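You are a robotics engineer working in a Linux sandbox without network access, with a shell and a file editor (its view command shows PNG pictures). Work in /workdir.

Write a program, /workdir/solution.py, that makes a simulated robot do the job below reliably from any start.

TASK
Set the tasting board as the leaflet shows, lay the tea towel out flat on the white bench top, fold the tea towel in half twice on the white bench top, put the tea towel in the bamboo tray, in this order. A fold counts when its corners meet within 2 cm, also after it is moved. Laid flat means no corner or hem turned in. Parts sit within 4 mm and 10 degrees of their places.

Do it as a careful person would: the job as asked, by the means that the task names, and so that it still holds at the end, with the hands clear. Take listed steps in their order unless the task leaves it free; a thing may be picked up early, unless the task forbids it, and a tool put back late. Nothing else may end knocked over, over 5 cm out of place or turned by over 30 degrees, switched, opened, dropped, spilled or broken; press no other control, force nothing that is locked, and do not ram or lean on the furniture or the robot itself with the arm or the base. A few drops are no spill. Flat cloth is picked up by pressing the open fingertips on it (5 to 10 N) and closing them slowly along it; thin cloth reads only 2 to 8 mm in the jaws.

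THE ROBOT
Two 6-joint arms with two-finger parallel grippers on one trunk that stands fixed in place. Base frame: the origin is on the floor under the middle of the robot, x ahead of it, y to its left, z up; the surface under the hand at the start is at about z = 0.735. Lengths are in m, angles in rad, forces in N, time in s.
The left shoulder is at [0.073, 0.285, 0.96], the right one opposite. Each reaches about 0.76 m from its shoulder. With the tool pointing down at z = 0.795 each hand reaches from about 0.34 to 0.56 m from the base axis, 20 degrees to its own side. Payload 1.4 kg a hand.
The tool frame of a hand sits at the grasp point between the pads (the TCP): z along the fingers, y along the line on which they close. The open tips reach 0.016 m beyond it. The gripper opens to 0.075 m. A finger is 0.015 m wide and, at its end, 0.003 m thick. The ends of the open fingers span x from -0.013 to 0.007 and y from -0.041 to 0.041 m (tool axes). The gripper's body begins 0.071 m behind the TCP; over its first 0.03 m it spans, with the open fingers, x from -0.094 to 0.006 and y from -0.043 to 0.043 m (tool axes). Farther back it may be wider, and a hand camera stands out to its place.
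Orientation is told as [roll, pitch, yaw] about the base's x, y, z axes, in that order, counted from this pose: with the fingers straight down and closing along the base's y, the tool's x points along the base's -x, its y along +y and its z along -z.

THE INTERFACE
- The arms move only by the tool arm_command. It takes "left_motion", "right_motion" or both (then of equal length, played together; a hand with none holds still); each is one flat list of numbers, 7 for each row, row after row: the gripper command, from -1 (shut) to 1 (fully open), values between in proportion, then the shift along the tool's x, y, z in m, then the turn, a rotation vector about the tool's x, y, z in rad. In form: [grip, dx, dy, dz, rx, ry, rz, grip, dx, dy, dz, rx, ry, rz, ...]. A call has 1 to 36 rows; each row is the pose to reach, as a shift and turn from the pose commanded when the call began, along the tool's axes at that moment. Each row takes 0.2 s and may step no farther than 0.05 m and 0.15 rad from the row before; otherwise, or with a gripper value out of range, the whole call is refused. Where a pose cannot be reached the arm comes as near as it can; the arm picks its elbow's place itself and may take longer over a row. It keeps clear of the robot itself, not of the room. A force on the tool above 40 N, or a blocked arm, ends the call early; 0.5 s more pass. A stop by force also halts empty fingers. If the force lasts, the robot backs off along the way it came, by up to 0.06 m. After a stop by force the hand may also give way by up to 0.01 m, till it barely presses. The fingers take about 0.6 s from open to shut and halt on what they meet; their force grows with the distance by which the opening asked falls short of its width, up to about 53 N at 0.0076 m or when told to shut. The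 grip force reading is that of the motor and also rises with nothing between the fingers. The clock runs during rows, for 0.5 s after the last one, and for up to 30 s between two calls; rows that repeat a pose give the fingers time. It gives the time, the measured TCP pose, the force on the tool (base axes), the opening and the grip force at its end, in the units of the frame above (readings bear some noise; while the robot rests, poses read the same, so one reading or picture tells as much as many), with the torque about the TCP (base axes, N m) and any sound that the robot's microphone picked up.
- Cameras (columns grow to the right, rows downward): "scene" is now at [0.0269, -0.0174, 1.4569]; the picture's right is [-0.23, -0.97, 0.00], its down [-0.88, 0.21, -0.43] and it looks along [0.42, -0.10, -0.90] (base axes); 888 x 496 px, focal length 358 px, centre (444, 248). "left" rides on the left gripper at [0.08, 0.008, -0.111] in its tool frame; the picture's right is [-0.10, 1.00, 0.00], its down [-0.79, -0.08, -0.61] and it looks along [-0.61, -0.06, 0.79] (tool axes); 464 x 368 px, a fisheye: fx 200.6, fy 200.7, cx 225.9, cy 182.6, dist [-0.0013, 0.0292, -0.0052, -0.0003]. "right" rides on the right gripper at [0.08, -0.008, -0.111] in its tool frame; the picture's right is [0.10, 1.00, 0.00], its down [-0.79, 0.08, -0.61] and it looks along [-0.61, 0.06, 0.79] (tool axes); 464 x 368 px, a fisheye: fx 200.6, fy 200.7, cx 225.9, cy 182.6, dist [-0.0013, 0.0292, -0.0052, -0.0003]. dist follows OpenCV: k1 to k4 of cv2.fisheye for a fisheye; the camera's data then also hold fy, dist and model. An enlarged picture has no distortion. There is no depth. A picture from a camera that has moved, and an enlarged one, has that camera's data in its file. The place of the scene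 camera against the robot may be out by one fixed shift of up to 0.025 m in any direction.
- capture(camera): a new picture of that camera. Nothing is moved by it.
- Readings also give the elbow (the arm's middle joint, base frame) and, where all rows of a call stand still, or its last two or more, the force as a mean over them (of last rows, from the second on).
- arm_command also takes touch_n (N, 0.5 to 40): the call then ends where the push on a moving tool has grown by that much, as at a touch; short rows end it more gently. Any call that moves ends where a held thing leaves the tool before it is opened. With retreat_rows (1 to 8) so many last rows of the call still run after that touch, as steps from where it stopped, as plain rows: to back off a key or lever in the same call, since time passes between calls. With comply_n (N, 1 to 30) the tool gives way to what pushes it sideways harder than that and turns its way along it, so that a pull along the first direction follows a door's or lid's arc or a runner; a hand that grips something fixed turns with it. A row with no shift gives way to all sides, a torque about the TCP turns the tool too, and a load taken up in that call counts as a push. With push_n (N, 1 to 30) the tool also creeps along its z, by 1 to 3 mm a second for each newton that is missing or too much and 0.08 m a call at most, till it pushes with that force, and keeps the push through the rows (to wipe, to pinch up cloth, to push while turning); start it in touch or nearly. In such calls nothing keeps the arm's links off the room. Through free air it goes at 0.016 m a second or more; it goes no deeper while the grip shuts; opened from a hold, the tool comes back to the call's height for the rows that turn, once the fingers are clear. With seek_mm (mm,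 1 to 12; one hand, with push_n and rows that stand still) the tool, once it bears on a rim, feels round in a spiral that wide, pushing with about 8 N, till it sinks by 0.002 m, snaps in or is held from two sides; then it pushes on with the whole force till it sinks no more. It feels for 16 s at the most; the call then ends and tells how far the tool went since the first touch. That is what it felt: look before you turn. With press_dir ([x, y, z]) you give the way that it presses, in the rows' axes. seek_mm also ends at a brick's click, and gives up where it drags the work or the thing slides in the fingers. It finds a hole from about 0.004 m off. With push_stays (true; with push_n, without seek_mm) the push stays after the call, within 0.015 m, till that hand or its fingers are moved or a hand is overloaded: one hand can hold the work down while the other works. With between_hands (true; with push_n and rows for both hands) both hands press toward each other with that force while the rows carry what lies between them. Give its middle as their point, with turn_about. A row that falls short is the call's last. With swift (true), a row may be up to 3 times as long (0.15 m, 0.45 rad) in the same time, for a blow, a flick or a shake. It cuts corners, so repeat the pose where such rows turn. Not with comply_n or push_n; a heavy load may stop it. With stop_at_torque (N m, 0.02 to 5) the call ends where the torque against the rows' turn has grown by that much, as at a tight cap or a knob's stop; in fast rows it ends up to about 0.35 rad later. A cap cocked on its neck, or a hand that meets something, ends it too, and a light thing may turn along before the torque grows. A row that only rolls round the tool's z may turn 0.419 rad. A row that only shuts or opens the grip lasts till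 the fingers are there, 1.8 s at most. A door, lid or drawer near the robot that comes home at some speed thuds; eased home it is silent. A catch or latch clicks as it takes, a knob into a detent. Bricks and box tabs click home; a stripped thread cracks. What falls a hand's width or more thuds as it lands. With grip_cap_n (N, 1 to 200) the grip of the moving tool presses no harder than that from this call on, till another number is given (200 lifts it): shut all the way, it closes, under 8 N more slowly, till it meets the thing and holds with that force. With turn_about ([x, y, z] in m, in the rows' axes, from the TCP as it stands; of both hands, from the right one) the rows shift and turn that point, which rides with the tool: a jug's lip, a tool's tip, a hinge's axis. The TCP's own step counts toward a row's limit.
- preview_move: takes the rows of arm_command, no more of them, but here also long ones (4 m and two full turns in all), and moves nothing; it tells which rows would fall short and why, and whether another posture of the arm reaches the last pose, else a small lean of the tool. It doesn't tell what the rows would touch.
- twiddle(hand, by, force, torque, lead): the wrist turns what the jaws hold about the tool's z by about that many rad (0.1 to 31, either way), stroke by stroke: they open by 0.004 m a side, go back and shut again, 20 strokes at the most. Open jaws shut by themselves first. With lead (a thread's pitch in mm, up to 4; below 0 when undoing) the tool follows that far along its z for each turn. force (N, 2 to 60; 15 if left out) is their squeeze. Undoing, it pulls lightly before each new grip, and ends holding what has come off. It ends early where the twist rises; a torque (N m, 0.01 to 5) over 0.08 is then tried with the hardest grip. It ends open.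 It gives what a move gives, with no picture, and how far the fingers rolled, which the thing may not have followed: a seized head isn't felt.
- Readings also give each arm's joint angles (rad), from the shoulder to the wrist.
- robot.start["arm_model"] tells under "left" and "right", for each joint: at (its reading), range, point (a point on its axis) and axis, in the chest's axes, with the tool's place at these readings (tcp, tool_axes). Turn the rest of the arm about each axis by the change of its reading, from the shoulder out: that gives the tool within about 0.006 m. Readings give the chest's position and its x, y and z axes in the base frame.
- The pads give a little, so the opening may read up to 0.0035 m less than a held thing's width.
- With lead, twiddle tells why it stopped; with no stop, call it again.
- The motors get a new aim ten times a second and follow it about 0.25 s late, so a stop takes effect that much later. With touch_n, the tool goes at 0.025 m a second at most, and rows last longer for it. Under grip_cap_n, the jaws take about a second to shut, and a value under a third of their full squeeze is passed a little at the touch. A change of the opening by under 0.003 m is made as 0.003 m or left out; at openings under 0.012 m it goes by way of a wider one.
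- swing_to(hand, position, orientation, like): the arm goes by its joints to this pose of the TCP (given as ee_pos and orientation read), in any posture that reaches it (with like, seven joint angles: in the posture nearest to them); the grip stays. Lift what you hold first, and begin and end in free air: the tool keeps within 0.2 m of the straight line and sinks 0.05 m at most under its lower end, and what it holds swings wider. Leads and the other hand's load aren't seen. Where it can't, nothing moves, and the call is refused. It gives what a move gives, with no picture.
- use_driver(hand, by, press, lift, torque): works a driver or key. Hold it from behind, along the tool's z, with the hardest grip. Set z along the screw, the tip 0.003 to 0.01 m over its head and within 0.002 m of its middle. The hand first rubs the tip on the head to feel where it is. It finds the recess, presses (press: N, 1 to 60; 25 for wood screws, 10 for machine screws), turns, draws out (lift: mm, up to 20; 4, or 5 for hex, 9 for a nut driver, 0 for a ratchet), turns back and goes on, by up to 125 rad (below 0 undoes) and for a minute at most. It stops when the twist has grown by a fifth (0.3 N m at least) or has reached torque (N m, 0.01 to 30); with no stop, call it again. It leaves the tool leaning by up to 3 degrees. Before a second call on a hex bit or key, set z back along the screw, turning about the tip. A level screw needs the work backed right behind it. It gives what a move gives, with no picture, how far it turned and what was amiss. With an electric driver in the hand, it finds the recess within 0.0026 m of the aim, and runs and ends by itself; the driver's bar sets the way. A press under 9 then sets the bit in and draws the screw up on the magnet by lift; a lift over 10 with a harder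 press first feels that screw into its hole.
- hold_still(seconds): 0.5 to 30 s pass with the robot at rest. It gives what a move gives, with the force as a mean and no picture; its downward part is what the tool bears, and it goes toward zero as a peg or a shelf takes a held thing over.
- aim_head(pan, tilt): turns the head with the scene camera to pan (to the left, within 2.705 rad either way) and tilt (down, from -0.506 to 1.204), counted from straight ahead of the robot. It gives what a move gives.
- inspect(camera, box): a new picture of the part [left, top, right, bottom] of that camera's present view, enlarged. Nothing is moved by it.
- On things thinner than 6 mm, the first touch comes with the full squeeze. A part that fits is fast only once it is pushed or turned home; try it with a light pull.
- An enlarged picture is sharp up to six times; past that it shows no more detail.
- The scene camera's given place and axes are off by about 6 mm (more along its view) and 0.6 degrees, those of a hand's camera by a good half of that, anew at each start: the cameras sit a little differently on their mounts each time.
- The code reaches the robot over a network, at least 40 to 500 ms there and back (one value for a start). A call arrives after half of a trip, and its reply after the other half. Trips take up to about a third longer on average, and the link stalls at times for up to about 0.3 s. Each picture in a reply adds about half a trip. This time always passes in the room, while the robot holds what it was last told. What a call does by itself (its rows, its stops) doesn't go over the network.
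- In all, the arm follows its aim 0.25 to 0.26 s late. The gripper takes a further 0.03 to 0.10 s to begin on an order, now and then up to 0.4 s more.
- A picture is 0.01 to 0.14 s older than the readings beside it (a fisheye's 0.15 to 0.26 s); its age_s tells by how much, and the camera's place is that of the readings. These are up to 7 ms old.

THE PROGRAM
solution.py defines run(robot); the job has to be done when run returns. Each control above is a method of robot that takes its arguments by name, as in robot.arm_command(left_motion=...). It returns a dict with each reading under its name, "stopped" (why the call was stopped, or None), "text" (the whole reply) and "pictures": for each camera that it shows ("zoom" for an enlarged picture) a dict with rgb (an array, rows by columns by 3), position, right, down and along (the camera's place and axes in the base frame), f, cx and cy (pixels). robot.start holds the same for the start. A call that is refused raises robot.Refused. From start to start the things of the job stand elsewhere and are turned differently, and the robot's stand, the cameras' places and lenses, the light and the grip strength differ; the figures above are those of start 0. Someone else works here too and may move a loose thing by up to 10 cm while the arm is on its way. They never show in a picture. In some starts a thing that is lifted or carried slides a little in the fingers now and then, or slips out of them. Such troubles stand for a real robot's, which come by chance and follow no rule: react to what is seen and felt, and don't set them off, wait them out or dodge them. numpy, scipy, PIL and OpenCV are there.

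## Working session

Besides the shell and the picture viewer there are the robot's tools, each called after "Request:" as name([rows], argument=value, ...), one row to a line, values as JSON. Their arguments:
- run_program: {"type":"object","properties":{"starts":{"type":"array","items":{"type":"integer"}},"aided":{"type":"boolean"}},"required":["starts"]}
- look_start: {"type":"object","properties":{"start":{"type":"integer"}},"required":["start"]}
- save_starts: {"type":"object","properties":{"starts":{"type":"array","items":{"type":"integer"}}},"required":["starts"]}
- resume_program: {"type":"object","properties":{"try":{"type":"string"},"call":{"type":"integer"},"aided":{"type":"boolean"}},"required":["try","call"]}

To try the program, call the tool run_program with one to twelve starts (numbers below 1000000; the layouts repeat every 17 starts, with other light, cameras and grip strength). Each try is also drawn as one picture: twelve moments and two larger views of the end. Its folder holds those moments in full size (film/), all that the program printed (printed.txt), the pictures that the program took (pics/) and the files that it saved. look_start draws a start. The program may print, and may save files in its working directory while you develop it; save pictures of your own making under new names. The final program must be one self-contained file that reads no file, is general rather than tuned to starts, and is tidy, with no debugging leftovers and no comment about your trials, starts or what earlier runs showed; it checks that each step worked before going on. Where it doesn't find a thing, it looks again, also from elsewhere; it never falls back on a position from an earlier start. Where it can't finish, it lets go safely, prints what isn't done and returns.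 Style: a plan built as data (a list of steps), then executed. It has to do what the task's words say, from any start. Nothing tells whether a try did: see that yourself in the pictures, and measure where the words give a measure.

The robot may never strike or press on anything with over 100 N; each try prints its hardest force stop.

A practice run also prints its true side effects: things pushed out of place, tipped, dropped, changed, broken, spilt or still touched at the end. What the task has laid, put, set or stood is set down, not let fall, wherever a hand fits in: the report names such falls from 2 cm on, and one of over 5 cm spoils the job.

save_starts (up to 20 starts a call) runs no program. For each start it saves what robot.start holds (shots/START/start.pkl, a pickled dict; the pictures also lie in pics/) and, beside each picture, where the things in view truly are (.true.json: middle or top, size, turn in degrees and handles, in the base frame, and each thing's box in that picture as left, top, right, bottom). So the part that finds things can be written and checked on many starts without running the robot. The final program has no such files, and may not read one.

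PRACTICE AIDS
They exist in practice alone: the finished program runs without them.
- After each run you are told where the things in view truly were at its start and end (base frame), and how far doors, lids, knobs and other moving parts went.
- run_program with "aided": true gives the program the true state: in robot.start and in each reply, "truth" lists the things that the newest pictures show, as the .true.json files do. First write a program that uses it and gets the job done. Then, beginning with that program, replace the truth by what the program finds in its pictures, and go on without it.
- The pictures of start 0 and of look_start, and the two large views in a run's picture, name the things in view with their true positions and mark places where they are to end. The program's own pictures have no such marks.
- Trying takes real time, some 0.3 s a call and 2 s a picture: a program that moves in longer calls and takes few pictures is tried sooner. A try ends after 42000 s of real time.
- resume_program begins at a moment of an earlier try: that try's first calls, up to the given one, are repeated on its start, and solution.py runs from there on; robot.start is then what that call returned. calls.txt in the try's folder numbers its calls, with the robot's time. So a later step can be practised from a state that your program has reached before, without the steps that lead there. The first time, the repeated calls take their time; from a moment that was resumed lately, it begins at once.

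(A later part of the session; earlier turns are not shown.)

```bash
cd /workdir; cat src/j_towel.py
```

```text
# ---------------------------------------------------------------- laying the towel out flat

INSET = 0.011  # how far inside the towel's edge the fingertips stand
CORNER_OPENINGS, HEM_OPENING = (0.048, 0.041), 0.043
DIP = 0.025  # how much the hand tilts so that the finger which gathers the cloth bears on it
STRIP = 0.024  # how far from the hem the outer fingers stand when the towel is taken by it
SWEEP = 0.07  # the pace at which a hanging hem meets the bench, so that it bends away behind even if it is curled
SKIM = 0.05  # how much the hand tilts so that the finger which irons a corner passes just over the towel
SPLAY = 0.028  # how far the fingers go inward as they come down on a raised hem
LEAST_APART = 0.16  # how far the hands keep apart while the towel hangs from them
FAR_SIDE, NEAR_SIDE = 1, 3


def look_at_towel(job, layers=1):
    view = job.survey()
    points = cloth_points(view, job.bench)
    close = job.rig.zoom("scene", view, np.concatenate([points + 0.03 * way for way in (*np.eye(3), *-np.eye(3))]))
    dbg("TRUE", "look")
    return Cloth(close, points, BENCH_Z + 0.001 * layers)


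def border_of(corners):
    return np.concatenate([np.linspace(a, b, 6, endpoint=False) for a, b in zip(corners, np.roll(corners, -1, 0))])


def choose_place(job):
    """The pose for the flat towel that has the most room round it and its corners in easy reach."""
    room, half = Room(job.blocks()), TOWEL_SIDE / 2
    rim = border_of(SQUARE * half)
    run_up = np.linspace([half + 0.07, -half], [half + 0.07, half], 6)

    def cost(place):
        border, corners = place(lifted(rim, 0.0)), place(lifted(SQUARE * half, 0.0))
        reach = norm((corners - [shoulder(hand) for hand in ("right", "right", "left", "left")])[:, :2])
        shortfalls = [0.08 - room.distance(border).min(), 0.04 - room.distance(place(lifted(run_up, 0.0))).min(),
                      0.06 + beyond_edge(job.bench, BENCH_HALF, corners).max(), 0.3 - corners[:, 0].min(),
                      reach.max() - 0.52, 0.1 * abs(place.yaw)]
        return np.maximum(shortfalls, 0) ** 2 @ [1.5, 0.5, 2, 1, 1, 1]

    return min((upright([x, y, BENCH_Z], yaw) for x in np.arange(0.36, 0.52, 0.01) for y in np.arange(-0.2, 0.4, 0.015)
                for yaw in np.arange(-4, 5) * 0.1), key=cost)


def corner_nips(cloth, opening, point, along_edge, along_side):
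    """The nips with the outer finger in a corner, from the directions of the edge to be held and of the other one."""
    outer, nips, side = cloth.inset(point, INSET), [], np.sign(cross(along_edge, along_side))
    for angle in np.arange(-1, 8) * np.pi / 12 + 0.05:
        inward = heading(bearing(along_edge) + side * angle)
        if cloth.depth_at(outer + np.outer([0.5, 1], opening * inward)).min() > 0.6 * INSET:
            nips.append(Nip(outer + opening / 2 * inward, -inward, opening, 0.9 * abs(angle - np.pi / 4), opening / 2, DIP))
    return nips


def pair_worth(cloth, a, b):
    """How likely two corners, b next along the outline from a, are the ends of one hem."""
    apart = norm(a.point - b.point)
    length = min(apart / TOWEL_SIDE, 1.0) if apart < 1.12 * TOWEL_SIDE else 0.3
    return (a.trust + 0.1) * (b.trust + 0.1) * length / (1 + min(cloth.bow(a, b) / 0.04, 1.5))


def choose_corners(job, cloth, opening, doubt):
    """Pinches at the two corners that promise to open the towel most; None if no two are in reach.

    Doubt mixes the choice up."""
    corners = [corner._replace(trust=corner.trust * math.exp(doubt * job.chance.normal())) for corner in cloth.corners()]
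    pairs = sorted(itertools.permutations(corners, 2), key=lambda pair: -pair_worth(cloth, *pair))
    best = (0.0, None)
    for a, b in pairs[:14]:
        worth = pair_worth(cloth, a, b)
        if worth < best[0]:
            break
        nips = [corner_nips(cloth, opening, a.point, a.ahead, a.back), corner_nips(cloth, opening, b.point, b.back, b.ahead)]
        for hands, edge in ((("left", "right"), a.point - b.point), (("right", "left"), b.point - a.point)):
            turn = abs(wrap(bearing(edge) - np.pi / 2))
            pinches = plan_pinches(job, dict(zip(hands, nips))) if turn < 1.75 else None
            merit = worth * np.clip(ease_of(pinches) + 0.5 - 0.25 * turn, 0.05, 1.0)
            if pinches and merit > best[0] and can_pinch(job, pinches):
                best = (merit, pinches, a.trust, b.trust)
    dbg("pair", best[0], *best[2:], *[(h, p.nip.spot.round(3).tolist(), round(tool_yaw(p.tool), 2), round(p.ease, 2)) for h, p in (best[1] or {}).items()])
    return best[1]


def bring_round(job, cloth):
    """Slides the towel to its place, and turns its most promising hem toward the robot."""
    pairs = list(itertools.permutations(cloth.corners(), 2))
    a, b = max(pairs, key=lambda pair: pair_worth(cloth, *pair)) if pairs else (None, None)
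    turn = np.clip(wrap(job.place.yaw + np.pi / 2 - bearing(a.point - b.point)), -1.4, 1.4) if pairs else 0.0
    turn += 0.3 * job.chance.normal()
    slide_towel(job, cloth, 3, [(share * turn, job.place.p[:2]) for share in (1.0, 0.8)])


def held_edge(points):
    """The middle between the hands' points, and the way from the right one to the left one."""
    return (points["left"] + points["right"]) / 2, (points["left"] - points["right"])[:2]


def side_by_side(job, middles, edge, axes):
    """Ways for the hands that hold the ends of an edge; they turn toward parallel where they would come too close."""
    room, ways = Room(job.blocks(tray_open=True)), {hand: [] for hand in SIDES}
    toe = {hand: wrap(bearing(R[:, 1]) - bearing(edge)) for hand, R in axes.items()}
    for middle in middles:
        trials = ({hand: holding_at(job, room, hand, middle + side / 2 * at(edge, 0), rot(-UP * share * toe[hand]) @ axes[hand])[1]
                   for hand, side in SIDES.items()} for share in (0.0, 0.25, 0.5, 0.75, 1.0))
        tried = []
        for poses in trials:
            tried.append((arms_gap(poses, HOLDING_BALLS), poses))
            if tried[-1][0] > 0.008:
                break
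        for hand, pose in max(tried, key=lambda trial: trial[0])[1].items():
            ways[hand].append(pose)
    return ways


def lift_by_edge(job, pinches, high, turn):
    """Lifts the held edge till its middle is at a point, turning it on the way; gives the hands' axes there."""
    middle, edge = held_edge({hand: tips_of(job.rig.pose(hand)) for hand in SIDES})
    ways = {hand: [] for hand in SIDES}
    for share, rise in ((0.05, 0.25), (0.25, 0.6), (0.6, 0.9), (1.0, 1.0)):
        spin, point = rot(UP * turn * share), middle + (high - middle) * [share, share, rise]
        apart = max(norm(edge), min(norm(edge) + 0.12 * rise, LEAST_APART))
        step = side_by_side(job, [point], spin @ at(apart * unit(edge), 0), {hand: spin @ pinches[hand].tool.R for hand in SIDES})
        ways = {hand: way + step[hand] for hand, way in ways.items()}
    haul(job, ways)
    return {hand: way[-1].R for hand, way in ways.items()}


def hang_up(job, cloth, pinches):
    """Lifts the towel by two corners and stretches it between them over its place.

    Gives the turn that this took, and how far the hands are apart."""
    rig, place = job.rig, job.place
    pinch(job, cloth, pinches, 7.0, 0.005)
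    _, edge = held_edge({hand: tips_of(rig.pose(hand)) for hand in SIDES})
    turn, high = wrap(bearing(place.R[:, 1]) - bearing(edge)), at(place.p, BENCH_Z + 1.08 * TOWEL_SIDE)
    axes, apart = lift_by_edge(job, pinches, high, turn), max(norm(edge), LEAST_APART)
    for wanted in np.arange(apart + 0.012, 1.4 * TOWEL_SIDE, 0.02):
        haul(job, side_by_side(job, [high], wanted * place.R[:, 1], axes), pace=0.01)
        apart = norm(tips_of(rig.pose("left")) - tips_of(rig.pose("right")))
        if wanted - apart > 0.012:
            break
    dbg("TRUE", "hung", apart)
    return turn, max(apart - 0.003, LEAST_APART)


def trail_down(job, pinches, turn, apart, goal, way, length):
    """Lays the hanging towel down, going this way, till the fingertips are at a goal with so much of it behind them."""
    room, end = Room(job.blocks()), goal[2] - BENCH_Z
    axes = {hand: rot(UP * turn) @ tool_axes(tool_yaw(pinches[hand].tool), 0.1) for hand in SIDES}
    for run_up in length + np.arange(0.065, 0.01, -0.01):
        steps = ((run_up, length + 0.035), (run_up - 0.1, length - 0.035), (0.45 * length + 0.01, 0.45 * length + 0.01),
                 (0.04, end + 0.015), (0.0, end))
        ways = side_by_side(job, [at(goal - back * way, BENCH_Z + rise) for back, rise in steps], apart * job.place.R[:, 1], axes)
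        if min(room.gap(poses[0], HOLDING_BALLS) for poses in ways.values()) > 0.012:
            break
    haul(job, {hand: poses[:1] for hand, poses in ways.items()}, pace=0.02)
    job.rig.grip(SIDES, 0.0, rows=5)
    dbg("TRUE", "ready", [job.rig.pose(h).R[:, 2].round(2).tolist() for h in SIDES])
    haul(job, {hand: poses[1:] for hand, poses in ways.items()}, pace=[SWEEP, 0.045, 0.035, 0.02], turn=0.25)
    dbg("TRUE", "laid")


def lay_out(job, cloth, pinches, inset):
    """Lifts the towel by two corners, so far inside them, and lays it down again with the same face up."""
    middle, edge = held_edge({hand: each.nip.spot for hand, each in pinches.items()})
    way, opening = job.place.R[:, 0] * np.sign(cross(edge, cloth.middle - middle)), pinches["left"].nip.opening
    turn, apart = hang_up(job, cloth, pinches)
    outward = np.mean([rot(UP * turn) @ at(each.nip.way, 0) for each in pinches.values()], 0)
    length = TOWEL_SIDE - inset - opening * np.clip(outward @ way, 0, 1)
    back = job.chance.choice(V["backs"])
    dbg("BACK", back)
    onward = 0.012 + back / 2
    goal = job.place.p + (length - TOWEL_SIDE / 2 - onward) * way + (inset + 0.004 + back) * UP
    trail_down(job, pinches, turn, apart, goal, way, length)
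    smooth_out(job, SIDES, opening, onward * way[:2], back)


def hem_pinches(job, cloth, square):
    """Pinches at both ends of the near hem that close across it, and how far the outer fingers are from it."""
    middles, hem = middles_of(square), unit(square[3] - square[0])
    out = unit(middles[NEAR_SIDE] - middles[FAR_SIDE])
    for inset in (STRIP, STRIP + 0.014):
        spot = cloth.edge_toward(square.mean(0), out) - (inset + HEM_OPENING / 2) * out
        reach = {hand: min(norm(cloth.edge_toward(finger, side * hem) - finger)
                           for finger in spot + np.outer([-0.5, 0.5], HEM_OPENING * out)) for hand, side in SIDES.items()}
        nips = {hand: [Nip(spot + (reach[hand] - by) * side * hem, out, HEM_OPENING, 15 * (by - INSET), HEM_OPENING / 2, DIP)
                       for by in (INSET, INSET + 0.015)] for hand, side in SIDES.items()}
        pinches = checked_pinches(job, nips) if min(reach.values()) > 0.11 else None
        if pinches:
            return pinches, inset
    return None, None


def turn_over(job, cloth, pinches, inset):
    """Lifts the towel by its near hem and lays it down the other way up, so that what was tucked under lies on top."""
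    way, length = job.place.R[:, 0], TOWEL_SIDE - inset - HEM_OPENING
    near = job.place(lifted(SQUARE[[0, 3]] * TOWEL_SIDE / 2, 0.0))
    closer = np.clip(min(-0.01 - beyond_edge(job.bench, BENCH_HALF, near).max(), near[:, 0].min() - 0.255), 0, 0.06)
    goal = job.place.p + (length - TOWEL_SIDE / 2 - closer) * way + 0.009 * UP
    trail_down(job, pinches, *hang_up(job, cloth, pinches), goal, way, length)
    release(job, {hand: 0.02 * way for hand in SIDES}, 0.02)
    job.turned_over = True


def iron(job, cloth, gap):
    """Pins the towel with one finger, strokes outward over a curled-up corner with the other and presses it flat."""
    rig, wide, narrow = job.rig, 0.072, 0.012
    size = max(gap.size, 0.012)
    end = gap.point - max(V["iron_end"], 2 * size - 0.052) * gap.way
    pinches = easiest_pinch(job, [Nip(end - wide / 2 * way, way, wide, abs(angle), (wide - narrow) / 2, -SKIM)
                                  for angle in (-0.4, -0.2, 0.0, 0.2, 0.4) for way in [heading(bearing(gap.way) + angle)]])
    for hand, (ease, nip, tool) in (pinches or {}).items():
        start = nip._replace(spot=nip.spot - nip.slide * nip.way, opening=narrow)
        press_on(job, cloth, {hand: Pinch(ease, start, when_shut(nip, tool))}, 6.0, 0.004)
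        sweep(rig, {hand: nip.slide * nip.way}, wide, 12)
        dbg("TRUE", "stroked", job.hand_view(hand) and 0)
        now = rig.pose(hand)
        push_on(rig, {hand: [tips_at(tips_of(now), rot(at((SKIM + V["dip"]) * across(nip.way), 0)) @ now.R)]}, turn=0.03, press=7.0)
        dbg("TRUE", "ironed", job.hand_view(hand) and 0)
        span, arch = V["crimp"]
        for opening, outer_moves in ((span, False), (arch, True), (span + 0.004, True)):
            sweep(rig, {hand: (opening - rig.opening[hand]) / 2 * nip.way * (1 if outer_moves else -1)}, opening, 8)
            dbg("TRUE", "crimp", job.hand_view(hand) and 0)
        lift_off(job, [hand])


def pull_hem(job, cloth, gap):
    """Pins the towel with one hand; the other comes down on a raised hem with an inward stroke that splays it, and pulls."""
    rig, out = job.rig, at(gap.way, 0)
    crest = job.scene.on_level(job.scene.project(at(gap.point - gap.size * gap.way, BENCH_Z)), BENCH_Z + 0.012)[:2]
    half = ((gap.point - crest) @ gap.way + SPLAY - 0.012) / 2
    pull = [Nip(crest + (half - SPLAY) * gap.way, across(gap.way), FULL_OPENING)]
    pin = [Nip(gap.point - 0.25 * gap.way, heading(bearing(across(gap.way)) + angle), FULL_OPENING, 0.3 * abs(angle))
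           for angle in (-0.8, -0.4, 0.0, 0.4, 0.8)]
    puller = max(SIDES, key=lambda hand: ease_of(plan_pinches(job, {hand: pull, OTHER[hand]: pin})))
    pinches = checked_pinches(job, {puller: pull, OTHER[puller]: pin})
    if not pinches:
        return
    down = {hand: each.tool.shifted(-half * out * (hand == puller)) for hand, each in pinches.items()}
    come_over(job, cloth, pinches)
    for hand in SIDES:
        above = down[hand].shifted(0.021 * UP + SPLAY * out * (hand == puller))
        push_on(rig, {hand: [above]}, pace=0.012)
        sight_close(job, hand, cloth, pinches[hand].nip.spot, 0.002)
        rig.settle(hand, above)
    dbg("TRUE", "above", puller, (rig.pose(puller).p - down[puller].p) * 1e3)
    push_on(rig, {hand: [pose] for hand, pose in down.items()}, pace=0.004, then_press=7.0)
    dbg("TRUE", "splayed", (rig.pose(puller).p - down[puller].p) * 1e3)
    push_on(rig, {puller: [rig.pose(puller).shifted(free_stroke(job, puller, 2 * half * gap.way, FULL_OPENING))]},
            pace=0.005, press=7.0)
    dbg("TRUE", "pulled", (rig.pose(puller).p - down[puller].p) * 1e3, 2e3 * half, [rig.state[h + "_contact_force"] for h in SIDES])
    lift_off(job, SIDES)


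def flaws_among(gaps, leeway):
    """The gaps, by number, that tell of a corner or a hem that is turned in."""
    return {number: gap for number, gap in enumerate(gaps)
            if gap.size > (0.014 if number < 4 else 0.01) + leeway or gap.cut > 0.009 + leeway}


def mend(job, cloth, flaws, tried):
    """Pulls out a hem or irons a corner, unless that was tried without gain; False if there is nothing to try.

    tried holds, by a flaw's number, how large it was at the last try."""
    for number, gap in sorted(flaws.items(), key=lambda flaw: (flaw[0] < 4, -flaw[1].size)):
        size = gap.cut if number < 4 else gap.size
        if 0.008 < size < tried.get(number, 0.045) - 0.004:
            tried[number] = size
            dbg("MEND", number, size)
            (iron if number < 4 else pull_hem)(job, cloth, gap)
            return True
    return False


def take_from_tray(job, cloth):
    """Lifts the towel off the tray, and sets it down in its place."""
    middle = cloth.inset(cloth.middle, min(0.05, 0.9 * cloth.depth.max())) if cloth.depth_at(cloth.middle) < 0.04 else cloth.middle
    nips = [Nip(middle, heading(angle), 0.066) for angle in np.arange(4) * np.pi / 4]
    pinches = max((plan_pinches(job, {hand: nips}, tray_open=True) for hand in SIDES), key=ease_of)
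    if not pinches:
        raise Trouble("no hand can take the towel from the tray")
    pinch(job, cloth, pinches, 9.0, 0.01, 8)
    haul(job, along(job, {hand: [at(middle, BENCH_Z + rise) for rise in (0.1, 0.3)] for hand in pinches},
                    {hand: each.tool.R for hand, each in pinches.items()}))
    put_cloth_down(job, list(pinches))


def spread(job):
    """Lays the towel out flat: by two corners till it is open, then by a hem, over and back, till nothing is turned in."""
    for hand in SIDES:
        tune(job, hand)
    job.folds, tried = [], {}
    while job.has_time():
        cloth, job.place, turned = look_at_towel(job), choose_place(job), job.turned_over
        pinches, action = None, lay_out if turned else turn_over
        if job.tray and np.mean(beyond_edge(job.tray, TRAY_HALF, lifted(cloth.line, BENCH_Z)) < 0) > 0.4:
            dbg("LAY", "from_tray", 0)
            take_from_tray(job, cloth)
            continue
        if cloth.area > (0.65 if turned else 0.8) * TOWEL_SIDE ** 2:
            square = cloth.square(job.place.yaw, FAR_SIDE if turned else None)
            gaps = cloth.gaps(square)
            flaws, worst = flaws_among(gaps, min(0.0001 * job.lays, 0.002)), max(gap.size for gap in gaps)
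            dbg("GAPS", turned, *[f"{g.size * 1e3:.0f}/{g.cut * 1e3:.0f}" for g in gaps[:4]], *["|" + ",".join(f"{g.size * 1e3:.0f}" for g in gaps[k:k + 3]) for k in (4, 7, 10, 13)], cloth.area / TOWEL_SIDE ** 2)
            if not flaws:
                return
            if turned:
                flaws = {number: gap for number, gap in flaws.items() if number in (0, 3)}
            if (worst < 0.05 or turned) and mend(job, cloth, flaws, tried):
                continue
            if worst < (0.11 if turned else 0.06) and max(job.misses.values()) % 4 < 3:
                pinches, inset = hem_pinches(job, cloth, square)
        if not pinches:
            opening, doubt = CORNER_OPENINGS[job.lays % 2], 0.1 * min(job.lays, 4)
            action, pinches, inset = lay_out, choose_corners(job, cloth, opening, doubt), INSET
        dbg("LAY", action.__name__, inset if pinches else "bring round")
        job.lays, tried = job.lays + 1, {}
        if pinches:
            action(job, cloth, pinches, inset)
        else:
            bring_round(job, cloth)
    raise Undone("the towel doesn't come out flat")


def put_cloth_down(job, hands):
    """Lowers whatever these hands still hold of the towel onto the bench, and lets it go."""
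    rig = job.rig
    holding = [hand for hand in hands if rig.width(hand) > 0.35 * LAYER and rig.pose(hand).p[2] > BENCH_Z + 0.05]
    if len(holding) == 1:
        empty = OTHER[holding[0]]
        rig.grip([empty], 0.036)
        job.park([empty])
    if holding:
        tips = {hand: tips_of(rig.pose(hand)) for hand in holding}
        middle = sum(tips.values()) / len(tips)
        over = at(job.place.p + 0.05 * job.place.R[:, 0], max(middle[2], BENCH_Z + 0.1))
        down = at(job.place.p - 0.07 * job.place.R[:, 0], BENCH_Z + 0.02)
        points = {hand: [p + at(tip - middle, 0) for p in (over, (over + down) / 2, down)] for hand, tip in tips.items()}
        push_on(rig, along(job, points, {hand: tool_axes(tool_yaw(rig.pose(hand)), 0.1) for hand in holding}))
    holding = holding or hands
    if all(hand in job.outer and rig.pose(hand).p[2] < BENCH_Z + 0.06 for hand in holding):
        smooth_out(job, holding, HEM_OPENING, np.zeros(2))
    else:
        release(job, {hand: np.zeros(2) for hand in holding}, 0.036)
```

```bash
cd /workdir; cat src/k_folds.py src/z_plan.py
```

```text
# ---------------------------------------------------------------- folding the towel and putting it away

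TILT = 0.8  # how far the fingers point back as they lay a crease down

# How a fold is made: the layers that it starts from; for both ends of its crease, the pinch's opening and how far inside
# the outline it is; the opening at which the fingers stop pressing, their force and their leeway; how far the hems hang
# over the bench, and how high the fingertips end.
Fold = namedtuple("Fold", "layers openings insets gathered force within clear end")
FIRST_FOLD = Fold(1, (0.039, 0.039), (0.009, 0.009), 0.012, 7.0, 0.002, 0.035, 0.005)
SECOND_FOLD = Fold(2, (0.039, 0.067), (0.018, 0.018), 0.012, 10.0, 0.002, 0.035, 0.007)

# Where the held towel is to be: the place of the fingertips' middle, its turn since it was taken, and the fingers' tilt.
Stage = namedtuple("Stage", "point turn tilt")


def middle_of(pinches):
    return np.mean([each.nip.spot for each in pinches.values()], 0)


def held_poses(job, room, pinches, stage):
    """By hand, the strain and the pose at a stage."""
    spin, middle, widest = rot(UP * stage.turn), middle_of(pinches), max(each.nip.opening for each in pinches.values())
    points = {hand: stage.point + spin @ at(each.nip.spot - middle, 0) + (widest - each.nip.opening) / 2 * rot(1.7 * stage.tilt) @ UP
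              for hand, each in pinches.items()}
    return {hand: holding_at(job, room, hand, points[hand], rot(stage.tilt) @ spin @ each.tool.R) for hand, each in pinches.items()}


def move_held(job, pinches, stages, pace=0.02, turn=0.11):
    room = Room(job.blocks(tray_open=True))
    poses = [held_poses(job, room, pinches, stage) for stage in stages]
    haul(job, {hand: [each[hand][1] for each in poses] for hand in pinches}, pace=pace, turn=turn)


def laying_stages(fold, goal, way, turn):
    """The stages that trail the doubled towel down, going this way, till the fingertips are at the goal."""
    length, tilt = (TOWEL_SIDE - max(fold.openings)) / 2, TILT * np.cross(UP, way)
    steps = ((0.2, length + fold.clear, 0.0), (0.1, length + fold.clear - 0.07, 0.3), (0.062, 0.05, 0.75),
             (0.03, fold.end + 0.012, 1.0), (0.015, fold.end + 0.002, 1.0), (0.0, fold.end, 1.0))
    return [Stage(at(goal - back * way[:2], BENCH_Z + rise), turn, share * tilt) for back, rise, share in steps]


def choose_lay(job, fold, pinches, width, way, turn, goals):
    """The stages for the goal, among these with their costs, that has most room for the towel and suits the arms best."""
    solid, room, best = Room(job.blocks()), Room(job.blocks(tray_open=True)), (np.inf, None)

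    def crowding(goal):
        corners = np.array([goal + ahead * way[:2] + side * width / 2 * across(way)
                            for ahead, side in ((0.025, -1), (0.025, 1), (-0.2, 1), (-0.2, -1))])
        border = lifted(border_of(corners), BENCH_Z)
        return 30 * (max(0.035 - solid.distance(border).min(), 0) + max(0.03 + beyond_edge(job.bench, BENCH_HALF, border).max(), 0))

    for cost, goal in sorted(((cost + crowding(goal), goal) for cost, goal in goals), key=lambda option: option[0]):
        if cost >= best[0]:
            break
        stages = laying_stages(fold, goal, way, turn)
        checks = ((stages[0], 0.3), (stages[-1], 1.0), (stages[-1]._replace(point=stages[-1].point + 0.04 * way), 0.5))
        for stage, weight in checks:
            strains, poses = zip(*held_poses(job, room, pinches, stage).values())
            cost += weight * sum(strains) + 40 * max(0.015 - arms_gap(dict(zip(pinches, poses)), HOLDING_BALLS), 0)
        best = min(best, (cost, stages), key=lambda option: option[0])
    dbg("lay plan", best[0], best[1][-1].point, way, turn)
    return best[1]


def fold_by_crease(job, cloth, fold, pinches, stages, way):
    """Lifts the towel by the line of its crease, so that the halves hang together, and trails them down."""
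    first, level = stages[0], np.zeros(3)
    start, top = at(middle_of(pinches), BENCH_Z), at(middle_of(pinches), first.point[2])
    pinch(job, cloth, pinches, fold.force, fold.within, fold.layers)
    move_held(job, pinches, [Stage(start + share * (top - start), 0.0, level) for share in (0.3, 0.65, 1.0)])
    dbg("TRUE", "hung", [job.hand_view(hand) and 0 for hand in pinches])
    move_held(job, pinches, [Stage(top + share * (first.point - top), share * first.turn, level) for share in (0.33, 0.66, 1.0)])
    job.rig.call("hold_still", seconds=1.0)
    dbg("TRUE", "ready")
    move_held(job, pinches, stages[1:], [SWEEP, 0.035, 0.02, 0.012, 0.012], 0.25)
    dbg("TRUE", "laid", [job.rig.pose(h).R[:, 2].round(2).tolist() for h in pinches])
    slip_out(job, pinches, [0.045 * way + 0.006 * UP], 0.01 + 0.002 * fold.layers)
    job.folds.append(way[:2])


def crease_nips(fold, ends):
    """By hand, the nips on the line between two points of the outline."""
    line = unit(ends[1] - ends[0])
    hands = ("right", "left") if line[1] > 0 else ("left", "right")
    return {hand: [Nip(end + side * inset * line, across(line), opening, gathered=fold.gathered)]
            for hand, end, side, inset, opening in zip(hands, ends, (1, -1), fold.insets, fold.openings)}


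def fold_across(job, cloth, fold, ends):
    """Folds the towel along the line through two points, and lays it down with the crease toward the robot."""
    middle, line = ends.mean(0), unit(ends[1] - ends[0])
    ends = [cloth.edge_toward(middle, side * line) for side in (-1, 1)]
    pinches, way = checked_pinches(job, crease_nips(fold, ends)), -job.place.R[:, 0]
    if not pinches:
        return False
    dbg("crease pinches", *[(h, p.nip.spot.round(3).tolist(), p.tool.R[:, 2].round(2).tolist(), round(tool_yaw(p.tool), 2), round(p.ease, 2)) for h, p in pinches.items()])
    goals = [(3 * norm(np.subtract(offset, [-0.02, 0])), job.place([*offset, 0])[:2])
             for offset in itertools.product(np.arange(-0.06, 0.03, 0.015), np.arange(-0.04, 0.07, 0.02))]
    turn = wrap(2 * (bearing(way) - bearing(across(line)))) / 2
    fold_by_crease(job, cloth, fold, pinches, choose_lay(job, fold, pinches, TOWEL_SIDE / fold.layers, way, turn, goals), way)
    return True


def fold_once(job):
    cloth = look_at_towel(job)
    square = cloth.square(job.place.yaw)
    if flaws_among(cloth.gaps(square), 0.006):
        raise Undone("the towel doesn't lie flat")
    ends = middles_of(square)[[0, 2]]
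    if not fold_across(job, cloth, FIRST_FOLD._replace(**V["f1"]), ends):
        slide_towel(job, cloth, 1, [(wrap(job.place.yaw + np.pi / 2 - bearing(ends[1] - ends[0])), job.place.p[:2])])
        raise Trouble("the towel had to be moved within reach")


def look_at_folded(job):
    """Checks that the towel lies as the folds should have left it.

    Gives the towel, its outline's corners, the number of the side that is the last crease, and the way out across that."""
    cloth = look_at_towel(job, 2 * len(job.folds))
    quad = cloth.quad()
    crease = np.argmax(-np.array([across(side) for side in unit(np.roll(quad, -1, 0) - quad)]) @ job.folds[-1])
    job.folds[-1] = -across(unit(quad[crease - 3] - quad[crease]))
    sides = np.roll(sides_of(quad), -crease)
    wanted = TOWEL_SIDE * np.array([1.0, 0.5, 1.0, 0.5] if len(job.folds) == 1 else [0.5] * 4)
    dbg("FOLDED", len(job.folds), sides, sides_of(cloth.box()), cloth.misses(np.roll(quad, -crease, 0)), cloth.area / TOWEL_SIDE ** 2)
    if np.abs(sides - wanted).max() > V["neat"]:
        raise Undone("the corners of the folded towel don't meet")
    return cloth, quad, crease, job.folds[-1]


def press_crease(job):
    """Presses the fingertips on the first crease, which the fold leaves standing up."""
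    cloth, quad, crease, out = look_at_folded(job)
    for share in (0.21, 0.79):
        spot = quad[crease] + share * (quad[crease - 3] - quad[crease]) - V["crease_in"] * out
        pinches = easiest_pinch(job, [Nip(spot, across(out), FULL_OPENING)])
        if pinches:
            press_on(job, cloth, pinches, 9.0, 0.01, 2)
            job.rig.call("hold_still", seconds=V["hold"])
            lift_off(job, pinches)


def turn_lengthwise(job):
    """Slides the doubled towel to where both hands can take its middle, with an end toward the robot."""
    cloth, _, _, out = look_at_folded(job)

    def ease(spot):
        offset, angle = spot
        middle, line = job.place([*offset, 0])[:2], heading(job.place.yaw + np.pi / 2 + angle)
        ends = middle + np.outer([-1, 1], TOWEL_SIDE / 4 * line)
        return ease_of(plan_pinches(job, crease_nips(SECOND_FOLD, ends))) - 2 * norm(offset) - 0.3 * abs(angle)

    offset, angle = max(itertools.product(itertools.product((-0.025, 0.0, 0.025), (-0.03, 0.0, 0.03)), (-0.3, 0.0, 0.3)), key=ease)
    turns = wrap(job.place.yaw + angle + np.array([-0.5, 0.5]) * np.pi - bearing(out))
    dbg("lengthwise", offset, angle)
    slide_towel(job, cloth, 2, [(turn, job.place([*offset, 0])[:2]) for turn in turns if abs(turn) < 2.2])


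def fold_again(job):
    cloth, quad, crease, out = look_at_folded(job)
    ends = middles_of(quad)[[crease, crease - 2]]
    if abs(out @ job.place.R[:2, 0]) > 0.55 or not fold_across(job, cloth, SECOND_FOLD._replace(**V["f2"]), ends):
        turn_lengthwise(job)
        raise Trouble("the towel had to be moved within reach")


def into_tray(job):
    """The way along one of the tray's sides that leads from the towel's place into it."""
    ways = heading(job.tray.yaw + np.arange(4) * np.pi / 2)
    return ways[np.argmax(ways @ (job.tray.p - job.place.p)[:2])]


def turn_to_tray(job):
    """Slides the folded towel in front of the tray, with its last crease toward it."""
    cloth, _, _, out = look_at_folded(job)
    way = into_tray(job)
    slide_towel(job, cloth, 4, [(wrap(bearing(way) - bearing(out)), job.tray.p[:2] - (TRAY_HALF[0] + 0.12 + TOWEL_SIDE / 4) * way)])


def scoop(job, cloth, pinches, out):
    """Slides the lower finger of a tilted hand in under the folded towel's crease, and shuts the other one on it."""
    rig, opening = job.rig, 0.03
    (hand, each), = pinches.items()
    start = Stage(at(each.nip.spot + 0.045 * out[:2], BENCH_Z + 0.001), 0.0, TILT * np.cross(UP, out))
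    shut = held_poses(job, Room(job.blocks(tray_open=True)), pinches, start)[hand][1]
    wide = shut.shifted(upper_side(shut) * opening / 2)
    job.come_to({hand: wide.shifted(0.04 * UP)}, opening)
    for height in (0.02, 0.008):
        sight_cloth(job, hand, cloth, each.nip.spot, [0.007, 0.007, 0.003])
        rig.settle(hand, wide.shifted(height * UP))
    rig.settle(hand, wide.shifted(-0.004 * UP), sink=True, press=4.0)
    dbg("TRUE", "down", (rig.pose(hand).p - wide.p) * 1e3, rig.state[hand + "_contact_force"])
    rig.offset[hand] = rig.offset[hand] + (wide.p[2] - rig.pose(hand).p[2]) * UP
    for forward in (0.0, 0.02, V["under"]):
        push_on(rig, {hand: [wide.shifted(V["hover"] * UP - forward * out)]}, pace=0.006)
        dbg("TRUE", "round", (rig.pose(hand).p - wide.p) * 1e3, rig.state[hand + "_contact_force"])
    dbg("view", job.hand_view(hand) and 0)
    now = rig.pose(hand)
    push_on(rig, {hand: [now.shifted(-upper_side(now) * opening / 2)]}, opening=0.0, pace=0.003)
    rig.grip([hand], 0.0, rows=2, grip_cap_n=200)
    dbg("TRUE", "shut")
    if rig.width(hand) < 0.35 * LAYER:
        raise Trouble("the fingers didn't get round the folded towel")


def put_in_tray(job):
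    """Takes the folded towel by its last crease and draws it low over the rim into the tray."""
    cloth, quad, crease, out = look_at_folded(job)
    way, out, edge = at(into_tray(job), 0), at(out, 0), middles_of(quad)[crease]
    pinches = plan_pinches(job, {"left": [Nip(edge - 0.028 * out[:2], out[:2], 0.03)]}) if way @ out > 0.8 else None
    if not pinches:
        turn_to_tray(job)
        raise Trouble("the towel had to be moved within reach")
    scoop(job, cloth, pinches, out)
    now, turn, tilt = tips_of(job.rig.pose("left")), wrap(bearing(way) - bearing(out)), TILT * np.cross(UP, way)
    aside = (now[:2] - cloth.box().mean(0)) @ across(out)
    goal = at(job.tray.p[:2] + (TOWEL_SIDE / 4 - 0.005) * way[:2] + aside * across(way), TRAY_FLOOR_Z + 0.007)
    rim = at(goal - 0.185 * way, BENCH_Z + V["over"])
    move_held(job, pinches, [Stage(now + (rim - now) * [0.4, 0.4, 0.7], turn / 2, rot(-UP * turn / 2) @ tilt),
                             Stage(rim, turn, tilt), Stage(rim + 0.11 * way, turn, tilt),
                             Stage(goal - 0.02 * way + 0.018 * UP, turn, 0.8 * tilt), Stage(goal, turn, 0.6 * tilt)], 0.012)
    dbg("TRUE", "laid")
    slip_out(job, pinches, [0.012 * way + 0.012 * UP, 0.025 * way + 0.04 * UP], 0.014)


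def check_tray(job):
    cloth, _, _, out = look_at_folded(job)
    dbg("TRAY", job.tray.inverse()(lifted(cloth.box(), 0))[:, :2].round(3).tolist())
    if beyond_edge(job.tray, TRAY_HALF, lifted(cloth.line, BENCH_Z)).max() > -0.005:
        slide_towel(job, cloth, 8, [(wrap(4 * (job.tray.yaw - bearing(out))) / 4, job.tray.p[:2])])
        raise Trouble("the towel had to be moved off the tray's rim")
# ---------------------------------------------------------------- the plan

def get_ready(job):
    with contextlib.suppress(Trouble, AttributeError):
        job.rig.call("aim_head", pan=0.0, tilt=1.05)
    job.survey()


def finish(job):
    job.park()


def let_go_safely(job):
    """Sets down what the hands hold and lifts them clear."""
    rig = job.rig
    shut = [hand for hand in SIDES if hand not in job.held and rig.opening[hand] < 0.001]
    if job.place and shut:
        put_cloth_down(job, shut)
    for hand in SIDES:
        if hand in job.held and rig.width(hand) > job.held[hand].kind.width - 0.008:
            kind, held = job.held[hand]
            now = rig.pose(hand) @ held
            spots = [p for p in free_spots(job, kind) if rig.slack(hand, tool_for(job, hand, Pose(p, now.R))) > 0.3]
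            stand_on_bench(job, hand, upright(min(spots, key=lambda p: norm(p - now.p), default=at(now.p, BENCH_Z)), now.yaw))
        job.held.pop(hand, None)
        if rig.pose(hand).p[2] < 0.885:
            rig.grip([hand], min(max(rig.width(hand) + 0.01, rig.opening[hand]), FULL_OPENING))
            rig.move({hand: job.rising(hand)})


# A step is tried so many times. Where it finds the work before it undone, the plan goes back to the step named by redo.
Step = namedtuple("Step", "name action arguments tries redo", defaults=((), 3, None))
SPREAD = "lay the towel out flat"
SET_BOARD = [Step(f"put the {seat.name} in its place", place_part, (seat,), 8) for seat in SEATS]
PLAN = [
    Step("look the bench over", get_ready),
    *SET_BOARD,
    Step(SPREAD, spread, tries=40),
    Step("fold the towel in half", fold_once, redo=SPREAD),
    Step("press the crease flat", press_crease, redo=SPREAD),
    Step("turn the towel lengthwise", turn_lengthwise, redo=SPREAD),
    Step("fold the towel in half again", fold_again, redo=SPREAD),
    Step("turn the towel to the tray", turn_to_tray, redo=SPREAD),
    Step("put the towel in the tray", put_in_tray, tries=4, redo=SPREAD),
    Step("check the towel in the tray", check_tray, redo=SPREAD),
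    Step("check the board", check_board),
    *SET_BOARD,
    Step("take the hands clear", finish),
]
FRESH_STARTS = 6
MISHAPS = (Trouble, LookupError, ValueError, cv2.error)  # a picture that shows too little can leave nothing to reckon with


def carry_out(job, step):
    for _ in range(step.tries):
        try:
            step.action(job, *step.arguments)
            return True
        except MISHAPS as trouble:
            dbg("BUG" if not isinstance(trouble, Trouble) else "", "" if isinstance(trouble, Trouble) else _tb.format_exc())
            print(f"{step.name}: {trouble}")
            with contextlib.suppress(*MISHAPS):
                let_go_safely(job)
            if isinstance(trouble, Undone):
                break
    return False


def run(robot):
    job, names = Job(robot), [step.name for step in PLAN]
    number, fresh_starts = 0, FRESH_STARTS
    while number < len(PLAN):
        step = PLAN[number]
        dbg("STEP", step.name)
        if carry_out(job, step):
            number += 1
        elif step.redo and fresh_starts:
            number, fresh_starts = names.index(step.redo), fresh_starts - 1
        else:
            print("Not done:", "; ".join(names[number:]))
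            return
    print("Done.")
```

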